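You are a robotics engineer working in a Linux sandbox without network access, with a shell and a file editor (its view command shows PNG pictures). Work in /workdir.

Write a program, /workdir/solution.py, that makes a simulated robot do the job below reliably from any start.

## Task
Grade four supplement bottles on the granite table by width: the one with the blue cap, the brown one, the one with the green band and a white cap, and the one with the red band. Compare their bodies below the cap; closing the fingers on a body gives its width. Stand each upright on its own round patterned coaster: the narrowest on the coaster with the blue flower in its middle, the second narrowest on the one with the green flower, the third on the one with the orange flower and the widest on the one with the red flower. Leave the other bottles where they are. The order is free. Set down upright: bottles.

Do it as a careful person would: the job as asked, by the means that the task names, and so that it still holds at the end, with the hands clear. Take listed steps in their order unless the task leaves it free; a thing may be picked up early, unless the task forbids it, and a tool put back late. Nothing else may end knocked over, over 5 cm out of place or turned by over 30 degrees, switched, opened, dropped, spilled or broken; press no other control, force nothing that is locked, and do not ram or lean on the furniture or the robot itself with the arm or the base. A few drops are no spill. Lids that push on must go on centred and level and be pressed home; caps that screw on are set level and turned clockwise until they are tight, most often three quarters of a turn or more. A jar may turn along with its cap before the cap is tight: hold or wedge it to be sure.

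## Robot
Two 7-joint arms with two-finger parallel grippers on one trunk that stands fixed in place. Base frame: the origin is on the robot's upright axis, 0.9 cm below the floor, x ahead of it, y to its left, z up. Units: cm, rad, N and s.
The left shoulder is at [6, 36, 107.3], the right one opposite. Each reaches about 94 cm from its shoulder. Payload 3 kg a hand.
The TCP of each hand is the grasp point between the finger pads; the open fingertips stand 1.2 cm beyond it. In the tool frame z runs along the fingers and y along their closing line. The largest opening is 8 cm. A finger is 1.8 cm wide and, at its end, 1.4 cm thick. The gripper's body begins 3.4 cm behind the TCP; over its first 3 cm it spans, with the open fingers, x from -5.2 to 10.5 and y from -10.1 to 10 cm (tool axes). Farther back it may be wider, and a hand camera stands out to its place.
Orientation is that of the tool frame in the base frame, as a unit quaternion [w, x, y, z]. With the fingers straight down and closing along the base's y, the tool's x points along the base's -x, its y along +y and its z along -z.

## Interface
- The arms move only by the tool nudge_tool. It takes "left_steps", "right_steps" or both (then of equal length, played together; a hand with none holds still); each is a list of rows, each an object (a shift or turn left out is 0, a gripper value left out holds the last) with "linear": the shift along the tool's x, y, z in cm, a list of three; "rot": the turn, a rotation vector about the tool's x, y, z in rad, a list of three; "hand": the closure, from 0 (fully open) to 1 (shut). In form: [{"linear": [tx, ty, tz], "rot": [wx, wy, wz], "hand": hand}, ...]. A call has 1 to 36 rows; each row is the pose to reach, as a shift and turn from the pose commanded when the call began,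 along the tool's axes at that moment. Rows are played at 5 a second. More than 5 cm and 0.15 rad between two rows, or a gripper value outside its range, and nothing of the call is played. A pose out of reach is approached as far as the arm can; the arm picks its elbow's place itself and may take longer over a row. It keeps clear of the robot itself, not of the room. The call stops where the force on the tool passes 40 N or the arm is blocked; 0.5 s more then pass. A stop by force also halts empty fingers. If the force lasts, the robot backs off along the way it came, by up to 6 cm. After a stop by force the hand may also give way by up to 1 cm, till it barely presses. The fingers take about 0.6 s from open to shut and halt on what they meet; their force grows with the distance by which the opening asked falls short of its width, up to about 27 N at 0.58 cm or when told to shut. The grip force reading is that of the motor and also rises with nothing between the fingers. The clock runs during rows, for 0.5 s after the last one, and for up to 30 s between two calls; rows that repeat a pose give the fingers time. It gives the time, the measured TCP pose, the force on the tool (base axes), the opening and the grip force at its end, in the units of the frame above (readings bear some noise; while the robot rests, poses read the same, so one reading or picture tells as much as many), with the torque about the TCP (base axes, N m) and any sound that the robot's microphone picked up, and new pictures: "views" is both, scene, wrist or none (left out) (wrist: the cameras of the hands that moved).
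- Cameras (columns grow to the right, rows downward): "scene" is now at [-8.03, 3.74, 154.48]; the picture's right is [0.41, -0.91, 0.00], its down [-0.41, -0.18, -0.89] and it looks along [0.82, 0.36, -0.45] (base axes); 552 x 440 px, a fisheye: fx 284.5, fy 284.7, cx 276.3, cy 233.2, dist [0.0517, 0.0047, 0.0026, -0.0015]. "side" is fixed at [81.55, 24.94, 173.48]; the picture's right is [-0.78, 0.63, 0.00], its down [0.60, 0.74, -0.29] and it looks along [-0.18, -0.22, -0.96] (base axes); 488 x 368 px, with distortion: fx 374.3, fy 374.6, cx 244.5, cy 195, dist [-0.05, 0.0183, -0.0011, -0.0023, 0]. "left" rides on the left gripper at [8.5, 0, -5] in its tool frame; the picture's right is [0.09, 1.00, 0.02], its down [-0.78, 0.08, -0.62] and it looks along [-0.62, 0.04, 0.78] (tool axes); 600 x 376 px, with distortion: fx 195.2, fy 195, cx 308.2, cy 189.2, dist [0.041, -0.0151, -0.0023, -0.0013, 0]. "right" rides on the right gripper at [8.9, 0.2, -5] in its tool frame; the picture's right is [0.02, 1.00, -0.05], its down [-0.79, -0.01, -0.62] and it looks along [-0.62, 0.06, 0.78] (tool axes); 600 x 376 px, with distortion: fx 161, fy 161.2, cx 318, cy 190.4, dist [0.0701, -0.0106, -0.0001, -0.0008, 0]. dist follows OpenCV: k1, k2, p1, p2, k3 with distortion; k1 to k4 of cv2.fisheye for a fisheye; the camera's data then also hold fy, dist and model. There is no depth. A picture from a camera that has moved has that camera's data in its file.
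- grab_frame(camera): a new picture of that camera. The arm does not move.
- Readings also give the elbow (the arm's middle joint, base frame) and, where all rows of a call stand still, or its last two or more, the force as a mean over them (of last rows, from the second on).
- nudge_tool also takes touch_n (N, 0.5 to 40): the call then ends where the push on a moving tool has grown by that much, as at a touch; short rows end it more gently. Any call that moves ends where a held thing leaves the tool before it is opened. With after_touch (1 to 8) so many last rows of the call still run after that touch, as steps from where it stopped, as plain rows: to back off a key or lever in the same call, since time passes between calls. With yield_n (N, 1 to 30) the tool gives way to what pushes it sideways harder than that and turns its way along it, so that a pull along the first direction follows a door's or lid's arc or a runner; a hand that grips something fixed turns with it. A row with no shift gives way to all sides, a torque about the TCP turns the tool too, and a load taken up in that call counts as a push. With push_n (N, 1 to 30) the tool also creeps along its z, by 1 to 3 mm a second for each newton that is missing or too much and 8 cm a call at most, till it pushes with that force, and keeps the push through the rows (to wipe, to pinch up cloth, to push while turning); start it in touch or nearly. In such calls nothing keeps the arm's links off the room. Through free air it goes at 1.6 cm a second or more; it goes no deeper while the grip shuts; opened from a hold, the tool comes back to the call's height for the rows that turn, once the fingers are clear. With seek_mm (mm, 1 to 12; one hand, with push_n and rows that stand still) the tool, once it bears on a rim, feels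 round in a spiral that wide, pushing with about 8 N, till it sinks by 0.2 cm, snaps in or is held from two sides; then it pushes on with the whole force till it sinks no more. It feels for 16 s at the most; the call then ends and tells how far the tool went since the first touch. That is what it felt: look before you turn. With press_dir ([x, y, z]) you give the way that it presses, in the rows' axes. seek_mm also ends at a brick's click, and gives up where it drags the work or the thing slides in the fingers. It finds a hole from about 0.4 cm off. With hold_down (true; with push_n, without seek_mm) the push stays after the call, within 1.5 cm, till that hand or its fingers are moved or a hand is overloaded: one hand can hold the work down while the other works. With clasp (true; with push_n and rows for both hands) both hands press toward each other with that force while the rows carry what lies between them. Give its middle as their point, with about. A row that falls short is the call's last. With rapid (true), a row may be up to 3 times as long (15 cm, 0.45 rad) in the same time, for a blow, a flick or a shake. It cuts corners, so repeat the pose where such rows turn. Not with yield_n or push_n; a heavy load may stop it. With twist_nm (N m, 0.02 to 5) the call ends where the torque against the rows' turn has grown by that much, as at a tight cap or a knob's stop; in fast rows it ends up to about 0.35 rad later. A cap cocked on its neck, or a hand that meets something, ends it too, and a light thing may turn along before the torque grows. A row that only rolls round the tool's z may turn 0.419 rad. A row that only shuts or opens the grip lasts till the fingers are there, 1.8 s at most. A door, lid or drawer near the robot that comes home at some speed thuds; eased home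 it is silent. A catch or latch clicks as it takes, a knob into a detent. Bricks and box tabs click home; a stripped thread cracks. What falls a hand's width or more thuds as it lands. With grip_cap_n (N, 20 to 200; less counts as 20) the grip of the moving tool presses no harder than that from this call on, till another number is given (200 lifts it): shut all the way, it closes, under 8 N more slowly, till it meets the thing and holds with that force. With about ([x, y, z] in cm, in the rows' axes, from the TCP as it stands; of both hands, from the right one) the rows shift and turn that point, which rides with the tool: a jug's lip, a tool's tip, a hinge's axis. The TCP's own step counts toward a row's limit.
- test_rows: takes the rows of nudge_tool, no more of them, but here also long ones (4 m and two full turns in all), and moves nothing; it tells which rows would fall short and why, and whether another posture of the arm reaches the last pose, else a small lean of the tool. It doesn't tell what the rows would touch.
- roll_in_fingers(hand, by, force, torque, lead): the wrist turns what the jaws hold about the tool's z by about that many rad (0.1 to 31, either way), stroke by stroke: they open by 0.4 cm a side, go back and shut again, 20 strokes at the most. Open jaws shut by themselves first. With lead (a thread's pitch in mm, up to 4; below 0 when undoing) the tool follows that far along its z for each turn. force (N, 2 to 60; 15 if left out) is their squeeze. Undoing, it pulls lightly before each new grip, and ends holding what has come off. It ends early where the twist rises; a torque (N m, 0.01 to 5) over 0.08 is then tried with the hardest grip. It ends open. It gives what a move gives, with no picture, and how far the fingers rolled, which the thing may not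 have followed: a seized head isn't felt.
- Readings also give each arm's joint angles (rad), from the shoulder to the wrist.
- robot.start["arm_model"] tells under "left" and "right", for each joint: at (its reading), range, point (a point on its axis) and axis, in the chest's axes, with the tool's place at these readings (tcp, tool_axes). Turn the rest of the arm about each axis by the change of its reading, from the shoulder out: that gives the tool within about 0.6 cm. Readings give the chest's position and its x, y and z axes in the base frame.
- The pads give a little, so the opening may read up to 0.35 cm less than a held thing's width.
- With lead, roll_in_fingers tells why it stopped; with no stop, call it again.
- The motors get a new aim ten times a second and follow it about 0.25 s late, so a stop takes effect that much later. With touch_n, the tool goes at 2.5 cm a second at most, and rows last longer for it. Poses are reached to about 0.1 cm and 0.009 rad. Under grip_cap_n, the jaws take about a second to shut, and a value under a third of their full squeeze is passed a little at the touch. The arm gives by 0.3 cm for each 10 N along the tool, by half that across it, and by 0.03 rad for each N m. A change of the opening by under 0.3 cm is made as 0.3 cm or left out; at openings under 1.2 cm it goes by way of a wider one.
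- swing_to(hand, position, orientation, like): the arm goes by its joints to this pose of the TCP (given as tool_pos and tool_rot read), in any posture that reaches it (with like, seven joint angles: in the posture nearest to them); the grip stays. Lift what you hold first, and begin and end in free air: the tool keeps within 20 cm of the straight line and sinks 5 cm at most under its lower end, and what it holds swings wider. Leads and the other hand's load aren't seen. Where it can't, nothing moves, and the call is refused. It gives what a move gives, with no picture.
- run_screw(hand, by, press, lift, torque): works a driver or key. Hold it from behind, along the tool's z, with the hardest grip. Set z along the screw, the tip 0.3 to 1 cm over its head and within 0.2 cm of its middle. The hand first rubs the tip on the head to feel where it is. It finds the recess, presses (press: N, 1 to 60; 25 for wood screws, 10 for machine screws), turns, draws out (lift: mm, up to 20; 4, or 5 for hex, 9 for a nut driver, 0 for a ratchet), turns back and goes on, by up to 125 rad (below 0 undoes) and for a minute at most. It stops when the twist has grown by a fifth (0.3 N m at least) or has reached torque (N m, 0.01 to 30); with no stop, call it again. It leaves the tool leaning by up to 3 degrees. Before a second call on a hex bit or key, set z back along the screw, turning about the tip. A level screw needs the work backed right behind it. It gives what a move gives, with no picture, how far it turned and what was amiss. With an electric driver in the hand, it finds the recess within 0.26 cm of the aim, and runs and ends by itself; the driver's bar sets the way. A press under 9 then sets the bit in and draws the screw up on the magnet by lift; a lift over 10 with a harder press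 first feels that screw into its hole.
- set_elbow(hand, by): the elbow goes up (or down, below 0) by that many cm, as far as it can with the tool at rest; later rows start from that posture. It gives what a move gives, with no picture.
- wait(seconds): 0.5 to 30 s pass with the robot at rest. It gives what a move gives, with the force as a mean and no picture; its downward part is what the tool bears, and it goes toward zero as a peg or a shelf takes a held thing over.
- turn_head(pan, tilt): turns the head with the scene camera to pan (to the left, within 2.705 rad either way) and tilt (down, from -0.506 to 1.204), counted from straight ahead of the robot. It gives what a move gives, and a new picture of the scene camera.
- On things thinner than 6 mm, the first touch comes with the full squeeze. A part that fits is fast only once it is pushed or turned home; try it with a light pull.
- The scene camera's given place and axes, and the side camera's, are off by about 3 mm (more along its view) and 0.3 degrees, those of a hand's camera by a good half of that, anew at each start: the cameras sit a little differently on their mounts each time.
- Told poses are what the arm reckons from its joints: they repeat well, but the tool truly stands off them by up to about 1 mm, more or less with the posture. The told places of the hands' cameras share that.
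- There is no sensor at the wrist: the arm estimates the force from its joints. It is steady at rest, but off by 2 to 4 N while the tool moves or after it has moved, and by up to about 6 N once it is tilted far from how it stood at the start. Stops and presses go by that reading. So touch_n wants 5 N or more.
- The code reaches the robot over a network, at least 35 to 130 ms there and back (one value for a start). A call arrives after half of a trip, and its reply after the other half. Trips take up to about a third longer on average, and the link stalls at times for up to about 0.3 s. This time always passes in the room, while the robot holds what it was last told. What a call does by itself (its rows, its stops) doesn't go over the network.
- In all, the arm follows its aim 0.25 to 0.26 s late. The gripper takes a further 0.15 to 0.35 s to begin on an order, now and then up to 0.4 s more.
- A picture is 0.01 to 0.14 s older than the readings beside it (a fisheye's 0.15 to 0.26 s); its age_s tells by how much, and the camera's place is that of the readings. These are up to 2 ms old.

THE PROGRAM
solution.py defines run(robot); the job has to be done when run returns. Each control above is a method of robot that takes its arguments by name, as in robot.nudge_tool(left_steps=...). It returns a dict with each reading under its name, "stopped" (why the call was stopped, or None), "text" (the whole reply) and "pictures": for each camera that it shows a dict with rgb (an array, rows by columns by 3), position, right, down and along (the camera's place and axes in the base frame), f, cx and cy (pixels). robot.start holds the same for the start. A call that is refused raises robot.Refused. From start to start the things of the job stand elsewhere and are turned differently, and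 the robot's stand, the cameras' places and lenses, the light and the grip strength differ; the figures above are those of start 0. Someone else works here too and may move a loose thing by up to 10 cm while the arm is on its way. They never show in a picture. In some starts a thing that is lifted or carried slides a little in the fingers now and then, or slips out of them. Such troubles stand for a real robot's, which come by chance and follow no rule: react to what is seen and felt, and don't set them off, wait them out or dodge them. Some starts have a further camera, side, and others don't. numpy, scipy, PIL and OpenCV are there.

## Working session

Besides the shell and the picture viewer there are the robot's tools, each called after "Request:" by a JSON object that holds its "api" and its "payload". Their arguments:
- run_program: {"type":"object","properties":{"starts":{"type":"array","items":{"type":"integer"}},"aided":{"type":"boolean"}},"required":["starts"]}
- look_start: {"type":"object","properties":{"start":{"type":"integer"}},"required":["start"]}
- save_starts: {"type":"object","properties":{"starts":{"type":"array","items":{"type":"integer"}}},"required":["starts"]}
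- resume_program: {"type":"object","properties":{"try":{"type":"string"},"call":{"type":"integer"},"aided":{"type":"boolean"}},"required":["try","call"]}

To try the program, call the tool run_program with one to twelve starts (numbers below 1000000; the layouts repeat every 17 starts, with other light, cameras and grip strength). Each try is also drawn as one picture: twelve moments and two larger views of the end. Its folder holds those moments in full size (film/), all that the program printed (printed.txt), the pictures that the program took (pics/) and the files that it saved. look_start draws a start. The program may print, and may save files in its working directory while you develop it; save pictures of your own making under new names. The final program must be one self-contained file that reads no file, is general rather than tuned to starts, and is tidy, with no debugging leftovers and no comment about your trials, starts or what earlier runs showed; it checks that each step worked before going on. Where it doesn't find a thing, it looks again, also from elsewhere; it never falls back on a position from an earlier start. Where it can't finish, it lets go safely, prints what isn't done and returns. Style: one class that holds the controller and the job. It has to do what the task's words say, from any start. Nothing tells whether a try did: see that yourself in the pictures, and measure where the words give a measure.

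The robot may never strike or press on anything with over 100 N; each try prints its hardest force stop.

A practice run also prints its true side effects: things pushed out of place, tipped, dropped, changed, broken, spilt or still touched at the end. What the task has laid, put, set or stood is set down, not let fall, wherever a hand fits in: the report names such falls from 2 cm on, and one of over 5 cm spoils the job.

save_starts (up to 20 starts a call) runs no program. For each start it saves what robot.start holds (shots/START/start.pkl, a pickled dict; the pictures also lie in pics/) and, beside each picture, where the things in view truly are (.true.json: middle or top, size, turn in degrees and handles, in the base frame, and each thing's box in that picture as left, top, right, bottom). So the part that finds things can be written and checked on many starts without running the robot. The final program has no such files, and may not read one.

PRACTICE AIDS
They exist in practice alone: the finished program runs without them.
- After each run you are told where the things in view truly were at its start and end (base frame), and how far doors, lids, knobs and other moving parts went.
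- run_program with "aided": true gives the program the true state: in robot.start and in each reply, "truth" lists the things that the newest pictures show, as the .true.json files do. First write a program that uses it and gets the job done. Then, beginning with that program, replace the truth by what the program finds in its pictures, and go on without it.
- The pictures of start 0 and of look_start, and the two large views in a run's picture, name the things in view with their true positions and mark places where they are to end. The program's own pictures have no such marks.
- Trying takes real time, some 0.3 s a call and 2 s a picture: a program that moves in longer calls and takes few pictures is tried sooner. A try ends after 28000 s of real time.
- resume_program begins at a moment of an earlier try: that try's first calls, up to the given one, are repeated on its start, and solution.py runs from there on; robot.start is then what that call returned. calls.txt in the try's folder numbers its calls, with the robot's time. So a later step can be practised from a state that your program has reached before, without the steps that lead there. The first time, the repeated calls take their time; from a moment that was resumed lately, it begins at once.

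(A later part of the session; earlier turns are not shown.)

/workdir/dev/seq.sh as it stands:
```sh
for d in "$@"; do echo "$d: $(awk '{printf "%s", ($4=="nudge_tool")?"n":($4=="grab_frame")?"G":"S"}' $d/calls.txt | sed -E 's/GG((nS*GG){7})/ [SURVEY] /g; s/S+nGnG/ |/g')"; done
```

Request:
{"api": "run_program", "payload": {"starts": [3002,41034,5707,77006,902,12345,630017,8101]}}

```text
start 3002: the program ran to its end; ended at 346 s after 222 calls; force stops 0; side effects: none; picture: runs/016_start3002/film.png
truly, at the start (base frame, cm): biotin bottle middle [59.8, -1.8, 79.9], turned -134.0 degrees; tile coaster middle [67.2, 21.8, 76.6], turned -166.0 degrees; fish oil bottle middle [83.3, -1.1, 80.7], turned 96.0 degrees; tile coaster middle [78.2, 18.9, 76.6], turned 71.0 degrees; magnesium bottle middle [65.4, 8.3, 80.6], turned 147.0 degrees; tile coaster middle [69.0, -24.2, 76.6], turned -142.0 degrees; zinc bottle middle [74.6, -14.7, 81.9], turned 152.0 degrees; tile coaster middle [79.7, -21.9, 76.6], turned 170.0 degrees; laminated placemat middle [74.6, 38.3, 76.1], turned -94.0 degrees; paper napkin middle [77.0, 37.5, 76.3], its own corners [[83.2, 47.9, 76.3], [66.7, 43.7, 76.3], [70.9, 27.2, 76.3], [87.4, 31.4, 76.3]], 100% lying open; lozenge box middle [87.1, 9.7, 78.2], turned -178.0 degrees; calcium bottle middle [94.2, 21.7, 82.2], turned -174.0 degrees; laminated placemat middle [84.7, -23.4, 76.1], turned -7.0 degrees; vitamin c bottle middle [96.2, 10.9, 82.2], turned -157.0 degrees
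truly, at the end (base frame, cm): biotin bottle middle [67.4, 21.8, 81.0], turned -114.0 degrees; tile coaster middle [67.2, 21.8, 76.6], turned -166.0 degrees; fish oil bottle middle [78.4, 19.0, 81.7], turned 96.0 degrees; tile coaster middle [78.3, 18.9, 76.6], turned 71.0 degrees; magnesium bottle middle [69.2, -24.0, 81.7], turned 96.0 degrees; tile coaster middle [69.0, -24.2, 76.6], turned -142.0 degrees; zinc bottle middle [79.7, -21.9, 82.6], turned 149.0 degrees; tile coaster middle [79.8, -21.9, 76.6], turned 170.0 degrees; laminated placemat middle [74.6, 38.3, 76.1], turned -94.0 degrees; paper napkin middle [77.1, 37.5, 76.3], its own corners [[83.2, 47.9, 76.3], [66.7, 43.7, 76.3], [70.9, 27.2, 76.3], [87.4, 31.4, 76.3]], 100% lying open; laminated placemat middle [84.8, -23.4, 76.1], turned -7.0 degrees; calcium bottle middle [94.2, 21.7, 82.2], turned -174.0 degrees; lozenge box middle [87.1, 9.7, 78.2], turned -178.0 degrees; toy duck middle [95.5, 35.2, 79.1], turned 124.0 degrees; vitamin c bottle middle [96.2, 10.9, 82.2], turned -157.0 degrees
The red-band bottle, 3.02 cm in the fingers, stands on the blue flower.
The brown bottle, 4.37 cm in the fingers, stands on the green flower.
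The green-band bottle, 4.60 cm in the fingers, stands on the orange flower.
The blue-cap bottle, 4.99 cm in the fingers, stands on the red flower.

start 41034: the program ran to its end; ended at 285 s after 180 calls; force stops 0; side effects: none; picture: runs/016_start41034/film.png
truly, at the start (base frame, cm): biotin bottle middle [62.8, 15.2, 80.9], turned 178.0 degrees; tile coaster middle [65.4, 28.7, 77.7], turned -84.0 degrees; fish oil bottle middle [75.3, 15.6, 81.7], turned 177.0 degrees; tile coaster middle [79.1, 29.7, 77.7], turned 152.0 degrees; magnesium bottle middle [63.6, 3.1, 81.6], turned 166.0 degrees; tile coaster middle [76.1, -11.5, 77.7], turned -161.0 degrees; zinc bottle middle [81.7, 3.5, 82.9], turned 118.0 degrees; tile coaster middle [89.2, -10.5, 77.7], turned 70.0 degrees; laminated placemat middle [72.4, 47.7, 77.1], turned -87.0 degrees; paper napkin middle [74.9, 47.2, 77.3], its own corners [[79.8, 58.2, 77.3], [63.9, 52.1, 77.3], [70.0, 36.2, 77.3], [85.9, 42.4, 77.3]], 100% lying open
truly, at the end (base frame, cm): biotin bottle middle [65.5, 28.7, 82.0], turned 179.0 degrees; tile coaster middle [65.4, 28.7, 77.7], turned -84.0 degrees; fish oil bottle middle [79.0, 29.8, 82.8], turned -174.0 degrees; tile coaster middle [79.1, 29.7, 77.7], turned 152.0 degrees; magnesium bottle middle [76.2, -11.6, 82.7], turned 146.0 degrees; tile coaster middle [76.1, -11.5, 77.7], turned -161.0 degrees; zinc bottle middle [89.2, -10.4, 83.6], turned 108.0 degrees; tile coaster middle [89.2, -10.4, 77.7], turned 70.0 degrees; laminated placemat middle [72.4, 47.7, 77.1], turned -87.0 degrees; paper napkin middle [74.9, 47.2, 77.3], its own corners [[79.8, 58.2, 77.3], [63.9, 52.1, 77.3], [70.0, 36.2, 77.3], [85.9, 42.4, 77.3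]], 100% lying open; calcium bottle middle [92.9, 31.6, 83.2], turned -172.0 degrees; lozenge box middle [89.5, 19.1, 79.2], turned -157.0 degrees; laminated placemat middle [92.2, -11.5, 77.1], turned -10.0 degrees; toy duck middle [92.7, 43.2, 80.1], turned -161.0 degrees; vitamin c bottle middle [98.9, 22.5, 83.2], turned -153.0 degrees
The red-band bottle, 3.01 cm in the fingers, stands on the blue flower.
The brown bottle, 4.38 cm in the fingers, stands on the green flower.
The green-band bottle, 4.56 cm in the fingers, stands on the orange flower.
The blue-cap bottle, 4.97 cm in the fingers, stands on the red flower.

start 5707: the program ran to its end; ended at 292 s after 179 calls; force stops 0; side effects: none; picture: runs/016_start5707/film.png
truly, at the start (base frame, cm): biotin bottle middle [73.1, 7.2, 80.6], turned -171.0 degrees; tile coaster middle [65.0, 29.2, 77.3], turned 133.0 degrees; fish oil bottle middle [61.2, -7.7, 81.3], turned 160.0 degrees; tile coaster middle [76.9, 30.2, 77.3], turned 68.0 degrees; magnesium bottle middle [64.8, 11.7, 81.2], turned 167.0 degrees; tile coaster middle [72.4, -13.8, 77.3], turned 72.0 degrees; zinc bottle middle [70.5, -5.5, 82.5], turned -132.0 degrees; tile coaster middle [86.4, -12.7, 77.3], turned -91.0 degrees; laminated placemat middle [89.2, -13.2, 76.7], turned -1.0 degrees; laminated placemat middle [72.4, 46.9, 76.7], turned -89.0 degrees
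truly, at the end (base frame, cm): biotin bottle middle [65.1, 29.1, 81.6], turned -151.0 degrees; tile coaster middle [65.0, 29.2, 77.3], turned 133.0 degrees; fish oil bottle middle [76.9, 30.3, 82.4], turned -170.0 degrees; tile coaster middle [76.9, 30.2, 77.3], turned 68.0 degrees; magnesium bottle middle [72.5, -13.8, 82.3], turned 115.0 degrees; tile coaster middle [72.4, -13.8, 77.3], turned 72.0 degrees; zinc bottle middle [86.3, -12.8, 83.2], turned -142.0 degrees; tile coaster middle [86.4, -12.7, 77.3], turned -91.0 degrees; lozenge box middle [85.5, 19.6, 81.0], turned -151.0 degrees; laminated placemat middle [72.4, 46.9, 76.7], turned -89.0 degrees; paper napkin middle [74.9, 46.4, 77.0], its own corners [[80.1, 57.3, 77.0], [64.0, 51.6, 77.0], [69.7, 35.6, 77.0], [85.7, 41.2, 77.0]], 100% lying open; laminated placemat middle [89.3, -13.2, 76.7], turned -1.0 degrees; calcium bottle middle [95.0, 32.3, 82.8], turned -180.0 degrees; vitamin c bottle middle [97.9, 22.2, 82.8], turned -151.0 degrees; toy duck middle [91.1, 45.2, 79.7], turned 125.0 degrees
The red-band bottle, 3.02 cm in the fingers, stands on the blue flower.
The brown bottle, 4.44 cm in the fingers, stands on the green flower.
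The green-band bottle, 4.61 cm in the fingers, stands on the orange flower.
The blue-cap bottle, 5.00 cm in the fingers, stands on the red flower.

start 77006: the program ran to its end; ended at 282 s after 181 calls; force stops 0; side effects: none; picture: runs/016_start77006/film.png
truly, at the start (base frame, cm): biotin bottle middle [62.8, 15.2, 80.9], turned 178.0 degrees; tile coaster middle [65.4, 28.7, 77.7], turned -84.0 degrees; fish oil bottle middle [75.3, 15.6, 81.7], turned 177.0 degrees; tile coaster middle [79.1, 29.7, 77.7], turned 152.0 degrees; magnesium bottle middle [63.6, 3.1, 81.6], turned 166.0 degrees; tile coaster middle [76.1, -11.5, 77.7], turned -161.0 degrees; zinc bottle middle [81.7, 3.5, 82.9], turned 118.0 degrees; tile coaster middle [89.2, -10.5, 77.7], turned 70.0 degrees; laminated placemat middle [72.4, 47.7, 77.1], turned -87.0 degrees; paper napkin middle [74.9, 47.2, 77.3], its own corners [[79.8, 58.2, 77.3], [63.9, 52.1, 77.3], [70.0, 36.2, 77.3], [85.9, 42.4, 77.3]], 100% lying open
truly, at the end (base frame, cm): biotin bottle middle [65.4, 28.6, 82.0], turned 179.0 degrees; tile coaster middle [65.4, 28.7, 77.7], turned -84.0 degrees; fish oil bottle middle [79.1, 29.8, 82.8], turned -173.0 degrees; tile coaster middle [79.1, 29.7, 77.7], turned 152.0 degrees; magnesium bottle middle [76.1, -11.6, 82.7], turned 148.0 degrees; tile coaster middle [76.1, -11.5, 77.7], turned -161.0 degrees; zinc bottle middle [89.3, -10.4, 83.6], turned 109.0 degrees; tile coaster middle [89.3, -10.4, 77.7], turned 70.0 degrees; laminated placemat middle [72.4, 47.7, 77.1], turned -87.0 degrees; paper napkin middle [74.9, 47.2, 77.3], its own corners [[79.8, 58.2, 77.3], [63.9, 52.1, 77.3], [70.0, 36.2, 77.3], [85.9, 42.4, 77.3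]], 100% lying open; calcium bottle middle [92.9, 31.6, 83.2], turned -172.0 degrees; lozenge box middle [89.5, 19.1, 79.2], turned -157.0 degrees; laminated placemat middle [92.2, -11.5, 77.1], turned -10.0 degrees; toy duck middle [92.7, 43.2, 80.1], turned -161.0 degrees; vitamin c bottle middle [98.9, 22.5, 83.2], turned -153.0 degrees
The red-band bottle, 3.02 cm in the fingers, stands on the blue flower.
The brown bottle, 4.41 cm in the fingers, stands on the green flower.
The green-band bottle, 4.61 cm in the fingers, stands on the orange flower.
The blue-cap bottle, 4.97 cm in the fingers, stands on the red flower.

start 902: the program ran to its end; ended at 302 s after 180 calls; force stops 0; side effects: none; picture: runs/016_start902/film.png
truly, at the start (base frame, cm): biotin bottle middle [62.8, 6.6, 80.4], turned 171.0 degrees; tile coaster middle [66.9, 31.9, 77.1], turned -140.0 degrees; fish oil bottle middle [63.8, 16.0, 81.2], turned 175.0 degrees; tile coaster middle [80.1, 31.0, 77.1], turned 107.0 degrees; magnesium bottle middle [76.2, 14.7, 81.1], turned 166.0 degrees; tile coaster middle [71.9, -12.4, 77.1], turned 163.0 degrees; zinc bottle middle [72.9, 1.1, 82.4], turned 39.0 degrees; tile coaster middle [83.5, -11.1, 77.1], turned 166.0 degrees; laminated placemat middle [86.9, -10.0, 76.6], turned 3.0 degrees; laminated placemat middle [75.4, 49.4, 76.6], turned -93.0 degrees; paper napkin middle [77.8, 48.6, 76.8], its own corners [[83.9, 59.0, 76.8], [67.5, 54.7, 76.8], [71.8, 38.2, 76.8], [88.2, 42.6, 76.8]], 100% lying open
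truly, at the end (base frame, cm): biotin bottle middle [66.9, 31.9, 81.5], turned -159.0 degrees; tile coaster middle [66.9, 31.9, 77.1], turned -140.0 degrees; fish oil bottle middle [80.2, 31.0, 82.2], turned -174.0 degrees; tile coaster middle [80.1, 31.0, 77.1], turned 107.0 degrees; magnesium bottle middle [71.8, -12.4, 82.2], turned 146.0 degrees; tile coaster middle [71.9, -12.4, 77.1], turned 163.0 degrees; zinc bottle middle [83.3, -11.2, 83.1], turned 30.0 degrees; tile coaster middle [83.5, -11.1, 77.1], turned 166.0 degrees; lozenge box middle [86.5, 19.3, 79.1], turned 178.0 degrees; laminated placemat middle [86.9, -10.0, 76.6], turned 3.0 degrees; laminated placemat middle [75.4, 49.4, 76.6], turned -93.0 degrees; paper napkin middle [77.9, 48.6, 76.8], its own corners [[83.9, 59.0, 76.8], [67.5, 54.7, 76.8], [71.8, 38.2, 76.8], [88.3, 42.6, 76.8]], 100% lying open; calcium bottle middle [95.2, 33.0, 82.6], turned -173.0 degrees; toy duck middle [94.2, 42.2, 79.6], turned 111.0 degrees
The red-band bottle, 3.01 cm in the fingers, stands on the blue flower.
The brown bottle, 4.38 cm in the fingers, stands on the green flower.
The green-band bottle, 4.56 cm in the fingers, stands on the orange flower.
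The blue-cap bottle, 4.96 cm in the fingers, stands on the red flower.

start 12345: the program ran to its end; ended at 344 s after 211 calls; force stops 0; side effects: none; picture: runs/016_start12345/film.png
truly, at the start (base frame, cm): biotin bottle middle [87.2, 6.7, 79.3], turned -52.0 degrees; tile coaster middle [69.1, 33.8, 76.1], turned 177.0 degrees; fish oil bottle middle [62.1, 8.6, 80.1], turned -115.0 degrees; tile coaster middle [81.4, 31.9, 76.1], turned -80.0 degrees; magnesium bottle middle [70.6, 19.2, 80.0], turned 170.0 degrees; tile coaster middle [74.3, -15.5, 76.1], turned 55.0 degrees; zinc bottle middle [75.2, -2.0, 81.3], turned 127.0 degrees; tile coaster middle [86.7, -11.3, 76.1], turned -102.0 degrees; laminated placemat middle [90.1, -13.0, 75.5], turned -1.0 degrees; laminated placemat middle [78.3, 49.4, 75.5], turned -94.0 degrees; paper napkin middle [80.7, 48.6, 75.8], its own corners [[87.0, 58.9, 75.8], [70.5, 54.9, 75.8], [74.5, 38.4, 75.8], [91.0, 42.3, 75.8]], 100% lying open
truly, at the end (base frame, cm): biotin bottle middle [69.1, 33.9, 80.4], turned -2.0 degrees; tile coaster middle [69.1, 33.8, 76.1], turned 177.0 degrees; fish oil bottle middle [81.2, 31.9, 81.2], turned -85.0 degrees; tile coaster middle [81.4, 31.9, 76.1], turned -80.0 degrees; magnesium bottle middle [74.3, -15.5, 81.1], turned 153.0 degrees; tile coaster middle [74.3, -15.5, 76.1], turned 55.0 degrees; zinc bottle middle [86.7, -12.0, 82.0], turned 116.0 degrees; tile coaster middle [86.7, -11.3, 76.1], turned -102.0 degrees; laminated placemat middle [78.3, 49.4, 75.5], turned -94.0 degrees; paper napkin middle [80.8, 48.6, 75.8], its own corners [[87.0, 58.9, 75.8], [70.5, 54.9, 75.8], [74.5, 38.4, 75.8], [91.0, 42.3, 75.8]], 100%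 lying open; laminated placemat middle [90.1, -13.0, 75.5], turned -1.0 degrees; lozenge box middle [91.7, 20.6, 77.6], turned 176.0 degrees; calcium bottle middle [97.8, 32.6, 81.6], turned -174.0 degrees; vitamin c bottle middle [99.1, 19.4, 81.6], turned -174.0 degrees
The red-band bottle, 3.00 cm in the fingers, stands on the blue flower.
The brown bottle, 4.37 cm in the fingers, stands on the green flower.
The green-band bottle, 4.54 cm in the fingers, stands on the orange flower.
The blue-cap bottle, 4.99 cm in the fingers, stands on the red flower.

start 630017: the program ran to its end; ended at 342 s after 212 calls; force stops 0; side effects: none; picture: runs/016_start630017/film.png
truly, at the start (base frame, cm): biotin bottle middle [60.9, 5.0, 80.8], turned -167.0 degrees; tile coaster middle [67.7, 30.5, 77.5], turned -137.0 degrees; fish oil bottle middle [64.9, 17.4, 81.5], turned 177.0 degrees; tile coaster middle [78.8, 31.3, 77.5], turned 156.0 degrees; magnesium bottle middle [75.6, 13.5, 81.5], turned 172.0 degrees; tile coaster middle [73.4, -13.3, 77.5], turned -41.0 degrees; zinc bottle middle [76.5, -1.0, 82.7], turned 71.0 degrees; tile coaster middle [84.5, -9.5, 77.5], turned -137.0 degrees
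truly, at the end (base frame, cm): biotin bottle middle [67.5, 30.6, 81.8], turned -138.0 degrees; tile coaster middle [67.7, 30.5, 77.5], turned -137.0 degrees; fish oil bottle middle [78.7, 31.4, 82.6], turned -173.0 degrees; tile coaster middle [78.8, 31.3, 77.5], turned 156.0 degrees; magnesium bottle middle [73.3, -13.3, 82.5], turned 156.0 degrees; tile coaster middle [73.4, -13.3, 77.5], turned -41.0 degrees; zinc bottle middle [84.4, -9.7, 83.4], turned 70.0 degrees; tile coaster middle [84.5, -9.5, 77.5], turned -137.0 degrees; laminated placemat middle [75.9, 48.7, 77.0], turned -92.0 degrees; paper napkin middle [78.3, 48.0, 77.2], its own corners [[84.2, 58.5, 77.2], [67.8, 53.9, 77.2], [72.4, 37.5, 77.2], [88.8, 42.1, 77.2]], 100% lying open; lozenge box middle [89.8, 18.7, 79.1], turned -166.0 degrees; laminated placemat middle [89.4, -10.6, 77.0], turned 7.0 degrees; calcium bottle middle [97.5, 32.9, 83.0], turned -167.0 degrees; vitamin c bottle middle [98.2, 20.1, 83.0], turned -171.0 degrees
The red-band bottle, 2.98 cm in the fingers, stands on the blue flower.
The brown bottle, 4.39 cm in the fingers, stands on the green flower.
The green-band bottle, 4.56 cm in the fingers, stands on the orange flower.
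The blue-cap bottle, 4.98 cm in the fingers, stands on the red flower.

start 8101: the program ran to its end; ended at 296 s after 183 calls; force stops 0; side effects: none; picture: runs/016_start8101/film.png
truly, at the start (base frame, cm): biotin bottle middle [77.6, 5.6, 79.8], turned 176.0 degrees; tile coaster middle [67.2, 23.1, 76.5], turned 32.0 degrees; fish oil bottle middle [65.8, 9.8, 80.5], turned 175.0 degrees; tile coaster middle [81.7, 22.1, 76.5], turned 162.0 degrees; magnesium bottle middle [62.4, -7.4, 80.5], turned -172.0 degrees; tile coaster middle [74.9, -26.2, 76.5], turned -132.0 degrees; zinc bottle middle [75.6, -11.7, 81.7], turned -6.0 degrees; tile coaster middle [85.3, -20.4, 76.5], turned 56.0 degrees; laminated placemat middle [89.7, -21.4, 76.0], turned 8.0 degrees
truly, at the end (base frame, cm): biotin bottle middle [67.4, 23.0, 80.9], turned -133.0 degrees; tile coaster middle [67.2, 23.1, 76.5], turned 32.0 degrees; fish oil bottle middle [81.6, 22.1, 81.6], turned -174.0 degrees; tile coaster middle [81.7, 22.1, 76.5], turned 162.0 degrees; magnesium bottle middle [75.1, -26.3, 81.5], turned 168.0 degrees; tile coaster middle [74.9, -26.2, 76.5], turned -132.0 degrees; zinc bottle middle [85.3, -20.4, 82.4], turned -16.0 degrees; tile coaster middle [85.3, -20.4, 76.5], turned 56.0 degrees; laminated placemat middle [77.8, 39.6, 76.0], turned -94.0 degrees; paper napkin middle [80.2, 38.8, 76.2], its own corners [[86.5, 49.1, 76.2], [70.0, 45.1, 76.2], [74.0, 28.5, 76.2], [90.5, 32.6, 76.2]], 100% lying open; laminated placemat middle [89.7, -21.4, 76.0], turned 8.0 degrees; lozenge box middle [91.7, 13.4, 77.9], turned 174.0 degrees; calcium bottle middle [98.3, 25.9, 82.0], turned -148.0 degrees
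The red-band bottle, 3.01 cm in the fingers, stands on the blue flower.
The brown bottle, 4.40 cm in the fingers, stands on the green flower.
The green-band bottle, 4.59 cm in the fingers, stands on the orange flower.
The blue-cap bottle, 4.97 cm in the fingers, stands on the red flower.
```

```bash
cd /workdir && bash dev/seq.sh runs/016_*; cat > dev/ev.py <<'EOF'
import sys,glob,cv2,numpy as np,re
def handpics(run):
    fs=sorted(f for f in glob.glob('/workdir/runs/%s/pics/*.png'%run) if '/000_' not in f)
    n=[int(f.split('/')[-1][:3]) for f in fs]
    return [(f,(k+1 in n or k-1 in n)) for f,k in zip(fs,n)]
rows=[]
for run in sys.argv[1:]:
    P=handpics(run)
    for i in range(17,len(P)-17):
        if P[i][1] and not P[i-1][1]:
            row=[]
            for j in (i-2,i-1,i+16):
                im=cv2.resize(cv2.imread(P[j][0]),(480,300)); cv2.putText(im,run+' '+P[j][0].split('/')[-1],(4,16),0,.55,(0,255,255),2); row.append(im)
            rows.append(np.hstack(row))
cv2.imwrite('/tmp/a.png',np.vstack(rows[:4])); cv2.imwrite('/tmp/b.png',np.vstack(rows[4:]))
EOF
python dev/ev.py 015_start207 015_start208 015_start210 016_start3002 016_start12345 016_start630017
```

```text
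runs/016_start12345: SS [SURVEY]  |nnnnGn |nnnnGn |nnnnGn |nnnnGn |nnnnnnnnGnnnnnnGnSnGnSS [SURVEY]  |nnnnnnnnGnnnnnGn |nnnnnnnnGnnnnGn |nnnnnnnnGnnnnGnSS [SURVEY] 
runs/016_start3002: SS [SURVEY]  |nnnnGn |nnnnGn |nnnnGn |nnnnGn |nnnnnnnnnnSS [SURVEY]  |nnnnnnnnGnnnnnnGn |nnnnnnnnGnnnnGn |nnnnnnnnGnnnnnGn |nnnnnnnnGnnnnGnSS [SURVEY] 
runs/016_start41034: SS [SURVEY]  |nnnnGn |nnnnGn |nnnnGn |nnnnGn |nnnnnnnnGnnnnGn |nnnnnnnnGnnnnGn |nnnnnnnnGnnnnnnGn |nnnnnnnnGnnnnGnSS [SURVEY] 
runs/016_start5707: SS [SURVEY]  |nnnnGn |nnnnGn |nnnnGn |nnnnGn |nnnnnnnnGnnnnnnGn |nnnnnnnnGnnnnGn |nnnnnnnnGnnnnGn |nnnnnnnnGnnnnGnSS [SURVEY] 
runs/016_start630017: SS [SURVEY]  |nnnnGnSnGnSS [SURVEY]  |nnnnGn |nnnnGn |nnnnGn |nnnnnnnnGnnnnnnGn |nnnnnnnnGnnnnGn |nnnnnnnnGnnnnnGn |nnnnnnnnGnnnnnGnSS [SURVEY] 
runs/016_start77006: SS [SURVEY]  |nnnnGn |nnnnGn |nnnnGn |nnnnGn |nnnnnnnnGnnnnGn |nnnnnnnnGnnnnGn |nnnnnnnnGnnnnnnGn |nnnnnnnnGnnnnnGnSS [SURVEY] 
runs/016_start8101: SS [SURVEY]  |nnnnGn |nnnnGn |nnnnGn |nnnnGn |nnnnnnnnGnnnnnnGn |nnnnnnnnGnnnnGn |nnnnnnnnGnnnnnnGn |nnnnnnnnGnnnnGnSS [SURVEY] 
runs/016_start902: SS [SURVEY]  |nnnnGn |nnnnGn |nnnnGn |nnnnGn |nnnnnnnnGnnnnnnGn |nnnnnnnnGnnnnGn |nnnnnnnnGnnnnnGn |nnnnnnnnGnnnnGnSS [SURVEY] 
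```

View /tmp/a.png

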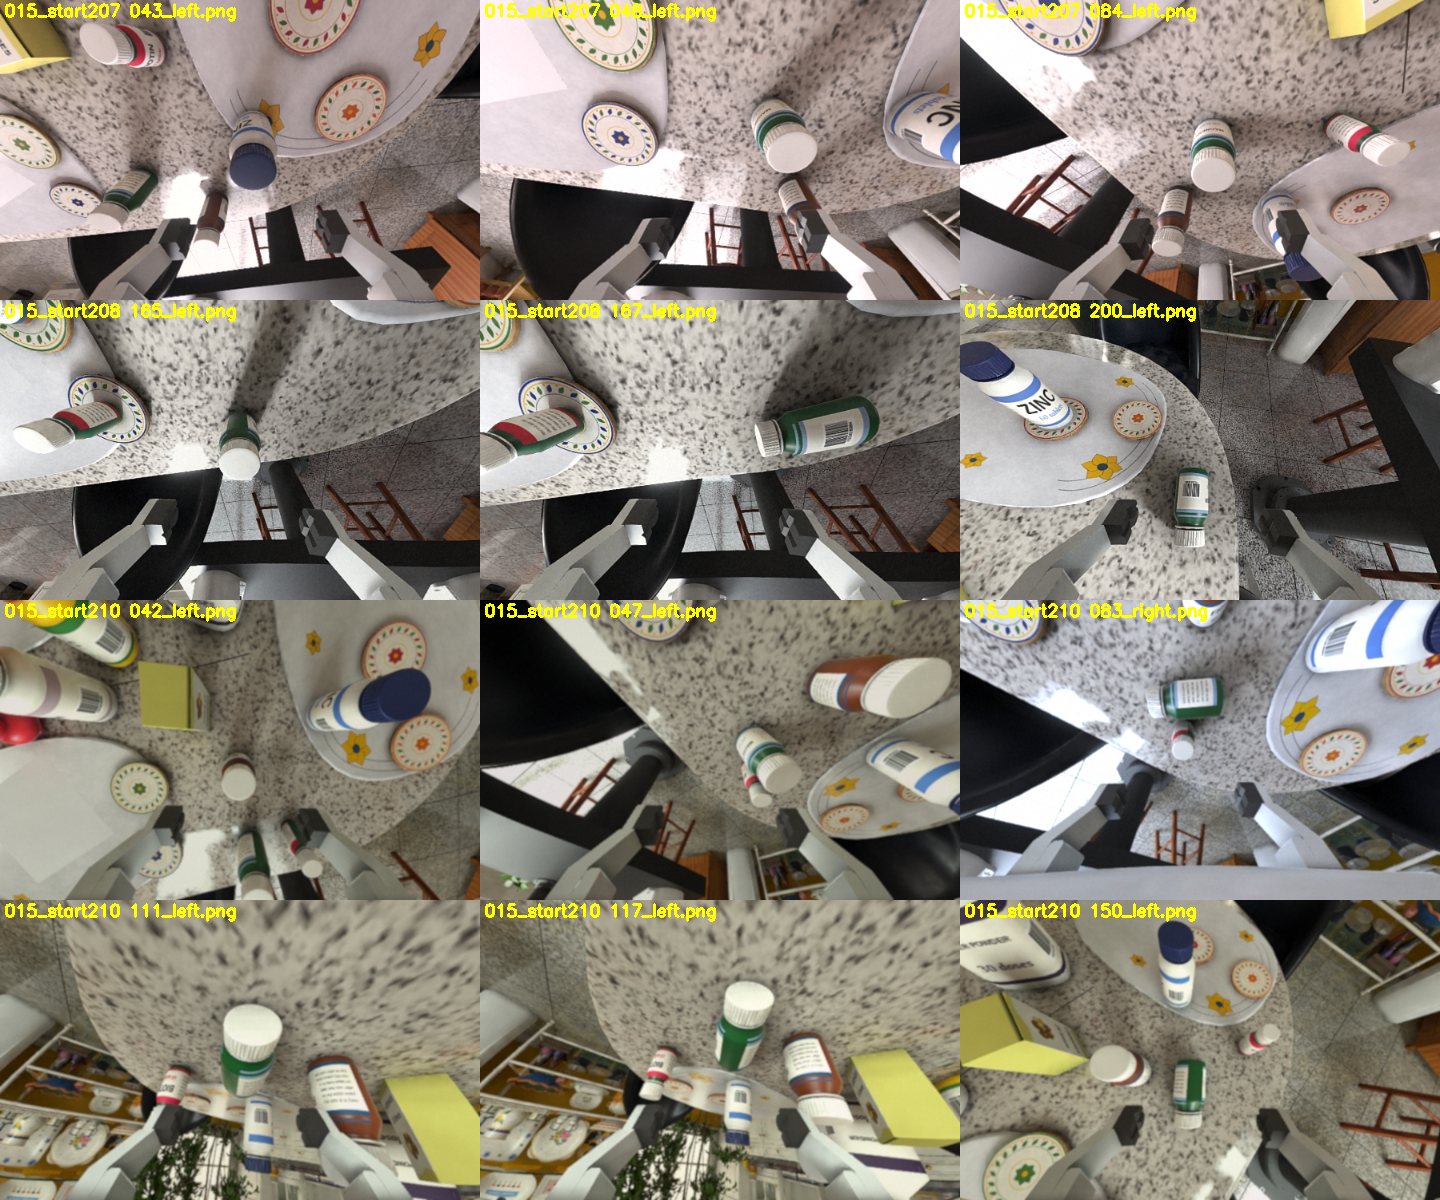

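View /tmp/b.png

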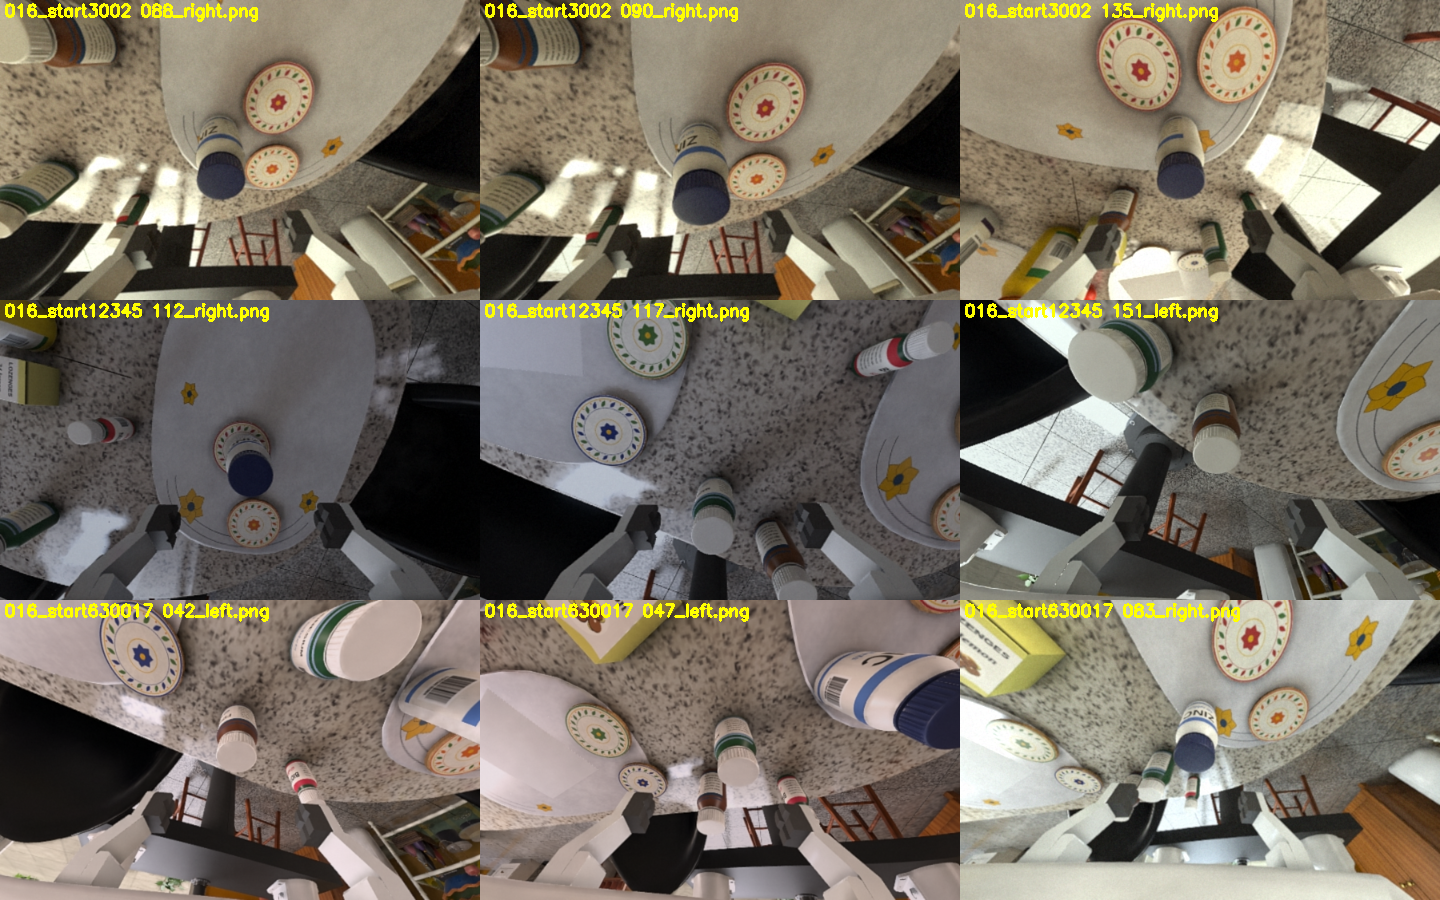

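```bash
cd /workdir && sed -n 72,90p runs/016_start3002/calls.txt && cmp solution.py dev/main.py && cp solution.py dev/final.py && cat > solution.py <<'EOF'
def run(robot):
    s = robot.start
    print(s["stopped"], s["right_finger_gap"], s["right_tool_pos"], s["right_contact_force"])
EOF
```

```text
72 114.1 s nudge_tool
73 114.2 s grab_frame
74 116.0 s nudge_tool
75 116.0 s grab_frame
76 118.9 s nudge_tool
77 120.7 s nudge_tool
78 121.7 s nudge_tool
79 123.7 s nudge_tool
80 124.8 s nudge_tool
81 125.7 s nudge_tool
82 126.7 s nudge_tool
83 128.4 s nudge_tool
84 130.4 s nudge_tool
85 131.2 s nudge_tool
86 135.9 s swing_to
87 141.6 s swing_to
88 141.7 s grab_frame
89 141.7 s grab_frame
90 143.5 s nudge_tool
```

Request:
{"api": "resume_program", "payload": {"try": "016_start3002", "call": 81}}

```text
start 3002: the program ran to its end; ended at 126 s after 0 calls; force stops 0; side effects: the hand isn't clear of zinc bottle; picture: runs/017_start3002/film.png
truly, at the start (base frame, cm): biotin bottle middle [59.8, -1.8, 79.9], turned -134.0 degrees; tile coaster middle [67.2, 21.8, 76.6], turned -166.0 degrees; fish oil bottle middle [83.3, -1.1, 80.7], turned 96.0 degrees; tile coaster middle [78.2, 18.9, 76.6], turned 71.0 degrees; magnesium bottle middle [65.4, 8.3, 80.6], turned 147.0 degrees; tile coaster middle [69.0, -24.2, 76.6], turned -142.0 degrees; zinc bottle middle [74.6, -14.7, 81.9], turned 152.0 degrees; tile coaster middle [79.7, -21.9, 76.6], turned 170.0 degrees; laminated placemat middle [74.6, 38.3, 76.1], turned -94.0 degrees; paper napkin middle [77.0, 37.5, 76.3], its own corners [[83.2, 47.9, 76.3], [66.7, 43.7, 76.3], [70.9, 27.2, 76.3], [87.4, 31.4, 76.3]], 100% lying open; lozenge box middle [87.1, 9.7, 78.2], turned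 -178.0 degrees; calcium bottle middle [94.2, 21.7, 82.2], turned -174.0 degrees; laminated placemat middle [84.7, -23.4, 76.1], turned -7.0 degrees; vitamin c bottle middle [96.2, 10.9, 82.2], turned -157.0 degrees
truly, at the end (base frame, cm): biotin bottle middle [59.8, -1.7, 79.9], turned -134.0 degrees; tile coaster middle [67.2, 21.8, 76.6], turned -166.0 degrees; fish oil bottle middle [83.3, -1.1, 80.7], turned 96.0 degrees; tile coaster middle [78.2, 18.9, 76.6], turned 71.0 degrees; magnesium bottle middle [65.3, 8.4, 80.6], turned 147.0 degrees; tile coaster middle [69.0, -24.2, 76.6], turned -142.0 degrees; zinc bottle middle [74.7, -14.7, 81.9], turned 149.0 degrees; tile coaster middle [79.7, -21.9, 76.6], turned 170.0 degrees; laminated placemat middle [84.7, -23.4, 76.1], turned -7.0 degrees; lozenge box middle [87.1, 9.7, 78.2], turned -178.0 degrees; vitamin c bottle middle [96.2, 10.9, 82.2], turned -157.0 degrees; laminated placemat middle [74.6, 38.3, 76.1], turned -94.0 degrees; paper napkin middle [77.0, 37.5, 76.3], its own corners [[83.2, 47.9, 76.3], [66.7, 43.7, 76.3], [70.9, 27.2, 76.3], [87.4, 31.4, 76.3]], 100% lying open; fiber powder bottle middle [110.4, 5.0, 85.4], turned -178.0 degrees; calcium bottle middle [94.2, 21.7, 82.2], turned -174.0 degrees; blue goblet middle [98.3, 62.7, 86.3], turned 132.0 degrees
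None 0.0 [76.0, -16.42, 90.14] [1.3, 0.0, 0.5]
```

```bash
cd /workdir && cp dev/final.py solution.py && for d in runs/015_* runs/016_*; do cmp solution.py $d/solution.py || echo DIFF $d; done; wc -l solution.py; grep -nE "^(import|from) " solution.py; python - <<'EOF'
import cv2,glob,numpy as np
ims=[]
for d in sorted(glob.glob('runs/01[56]_*')):
    fs=sorted(glob.glob(d+'/pics/*_left.png')); im=cv2.resize(cv2.imread(fs[-1])[:300,120:600],(400,250))
    cv2.putText(im,d.split('start')[1],(4,18),0,.6,(0,255,255),2); ims.append(im)
cv2.imwrite('/tmp/a.png',np.vstack([np.hstack(ims[i:i+4]) for i in range(0,16,4)]))
EOF
```

```text
1051 solution.py
10:import heapq
11:import itertools
12:from types import SimpleNamespace as Record
14:import cv2
15:import numpy as np
16:from scipy import ndimage
17:from scipy.optimize import linear_sum_assignment
18:from scipy.spatial.transform import Rotation
```

View /tmp/a.png

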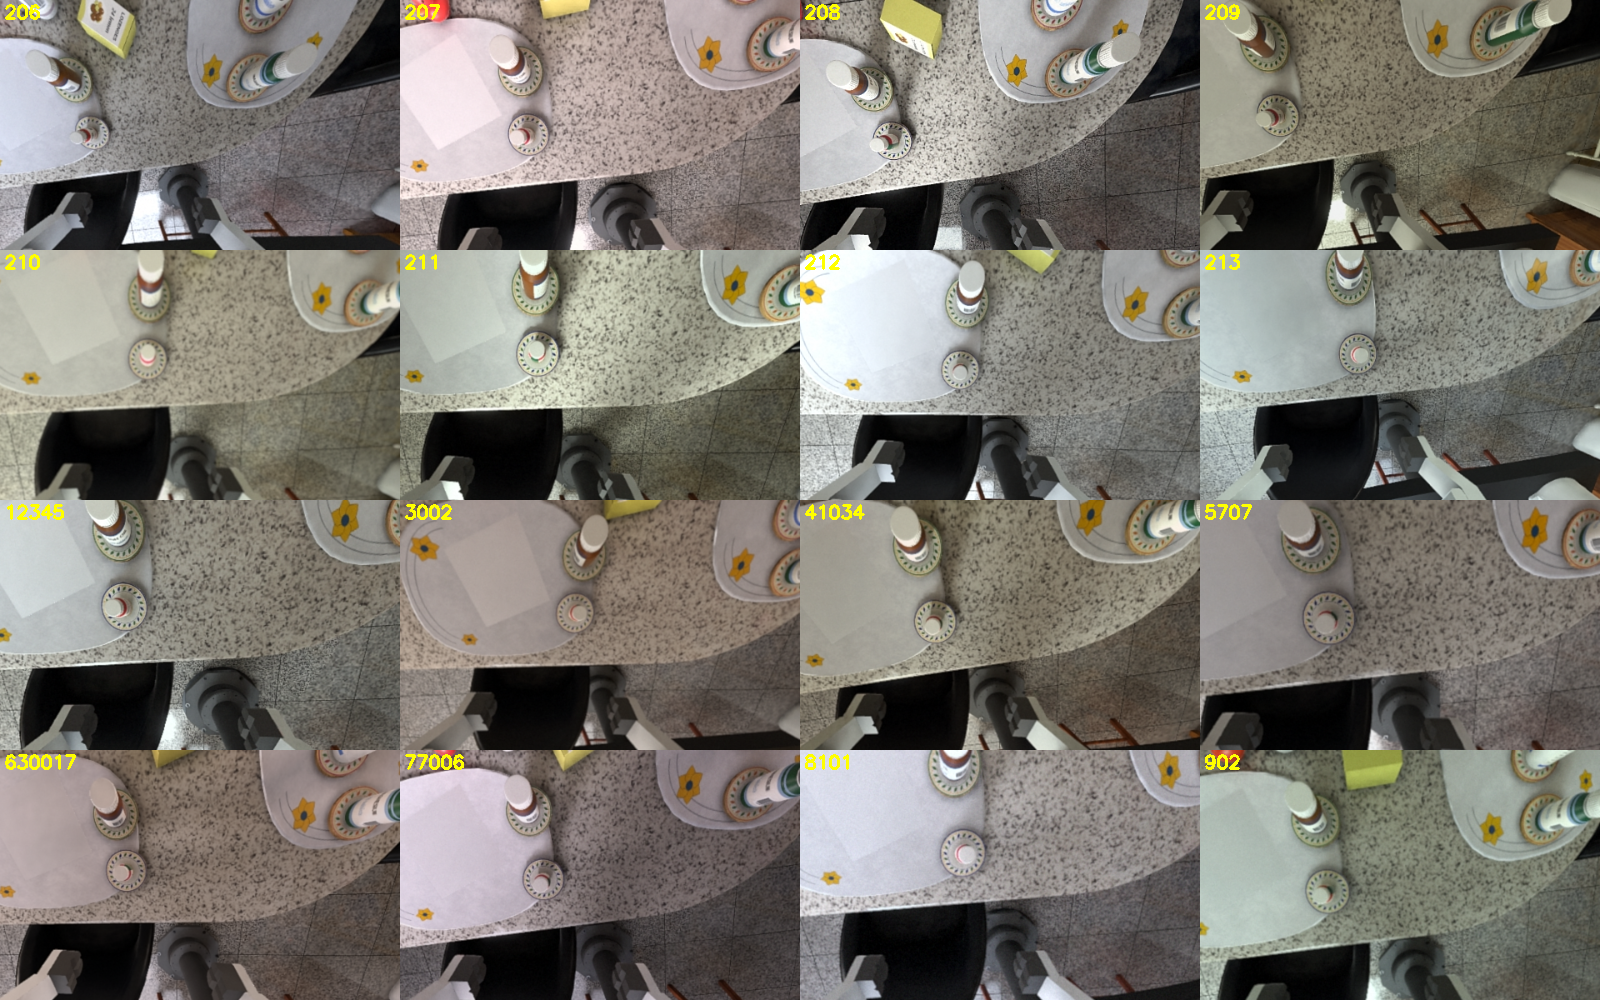

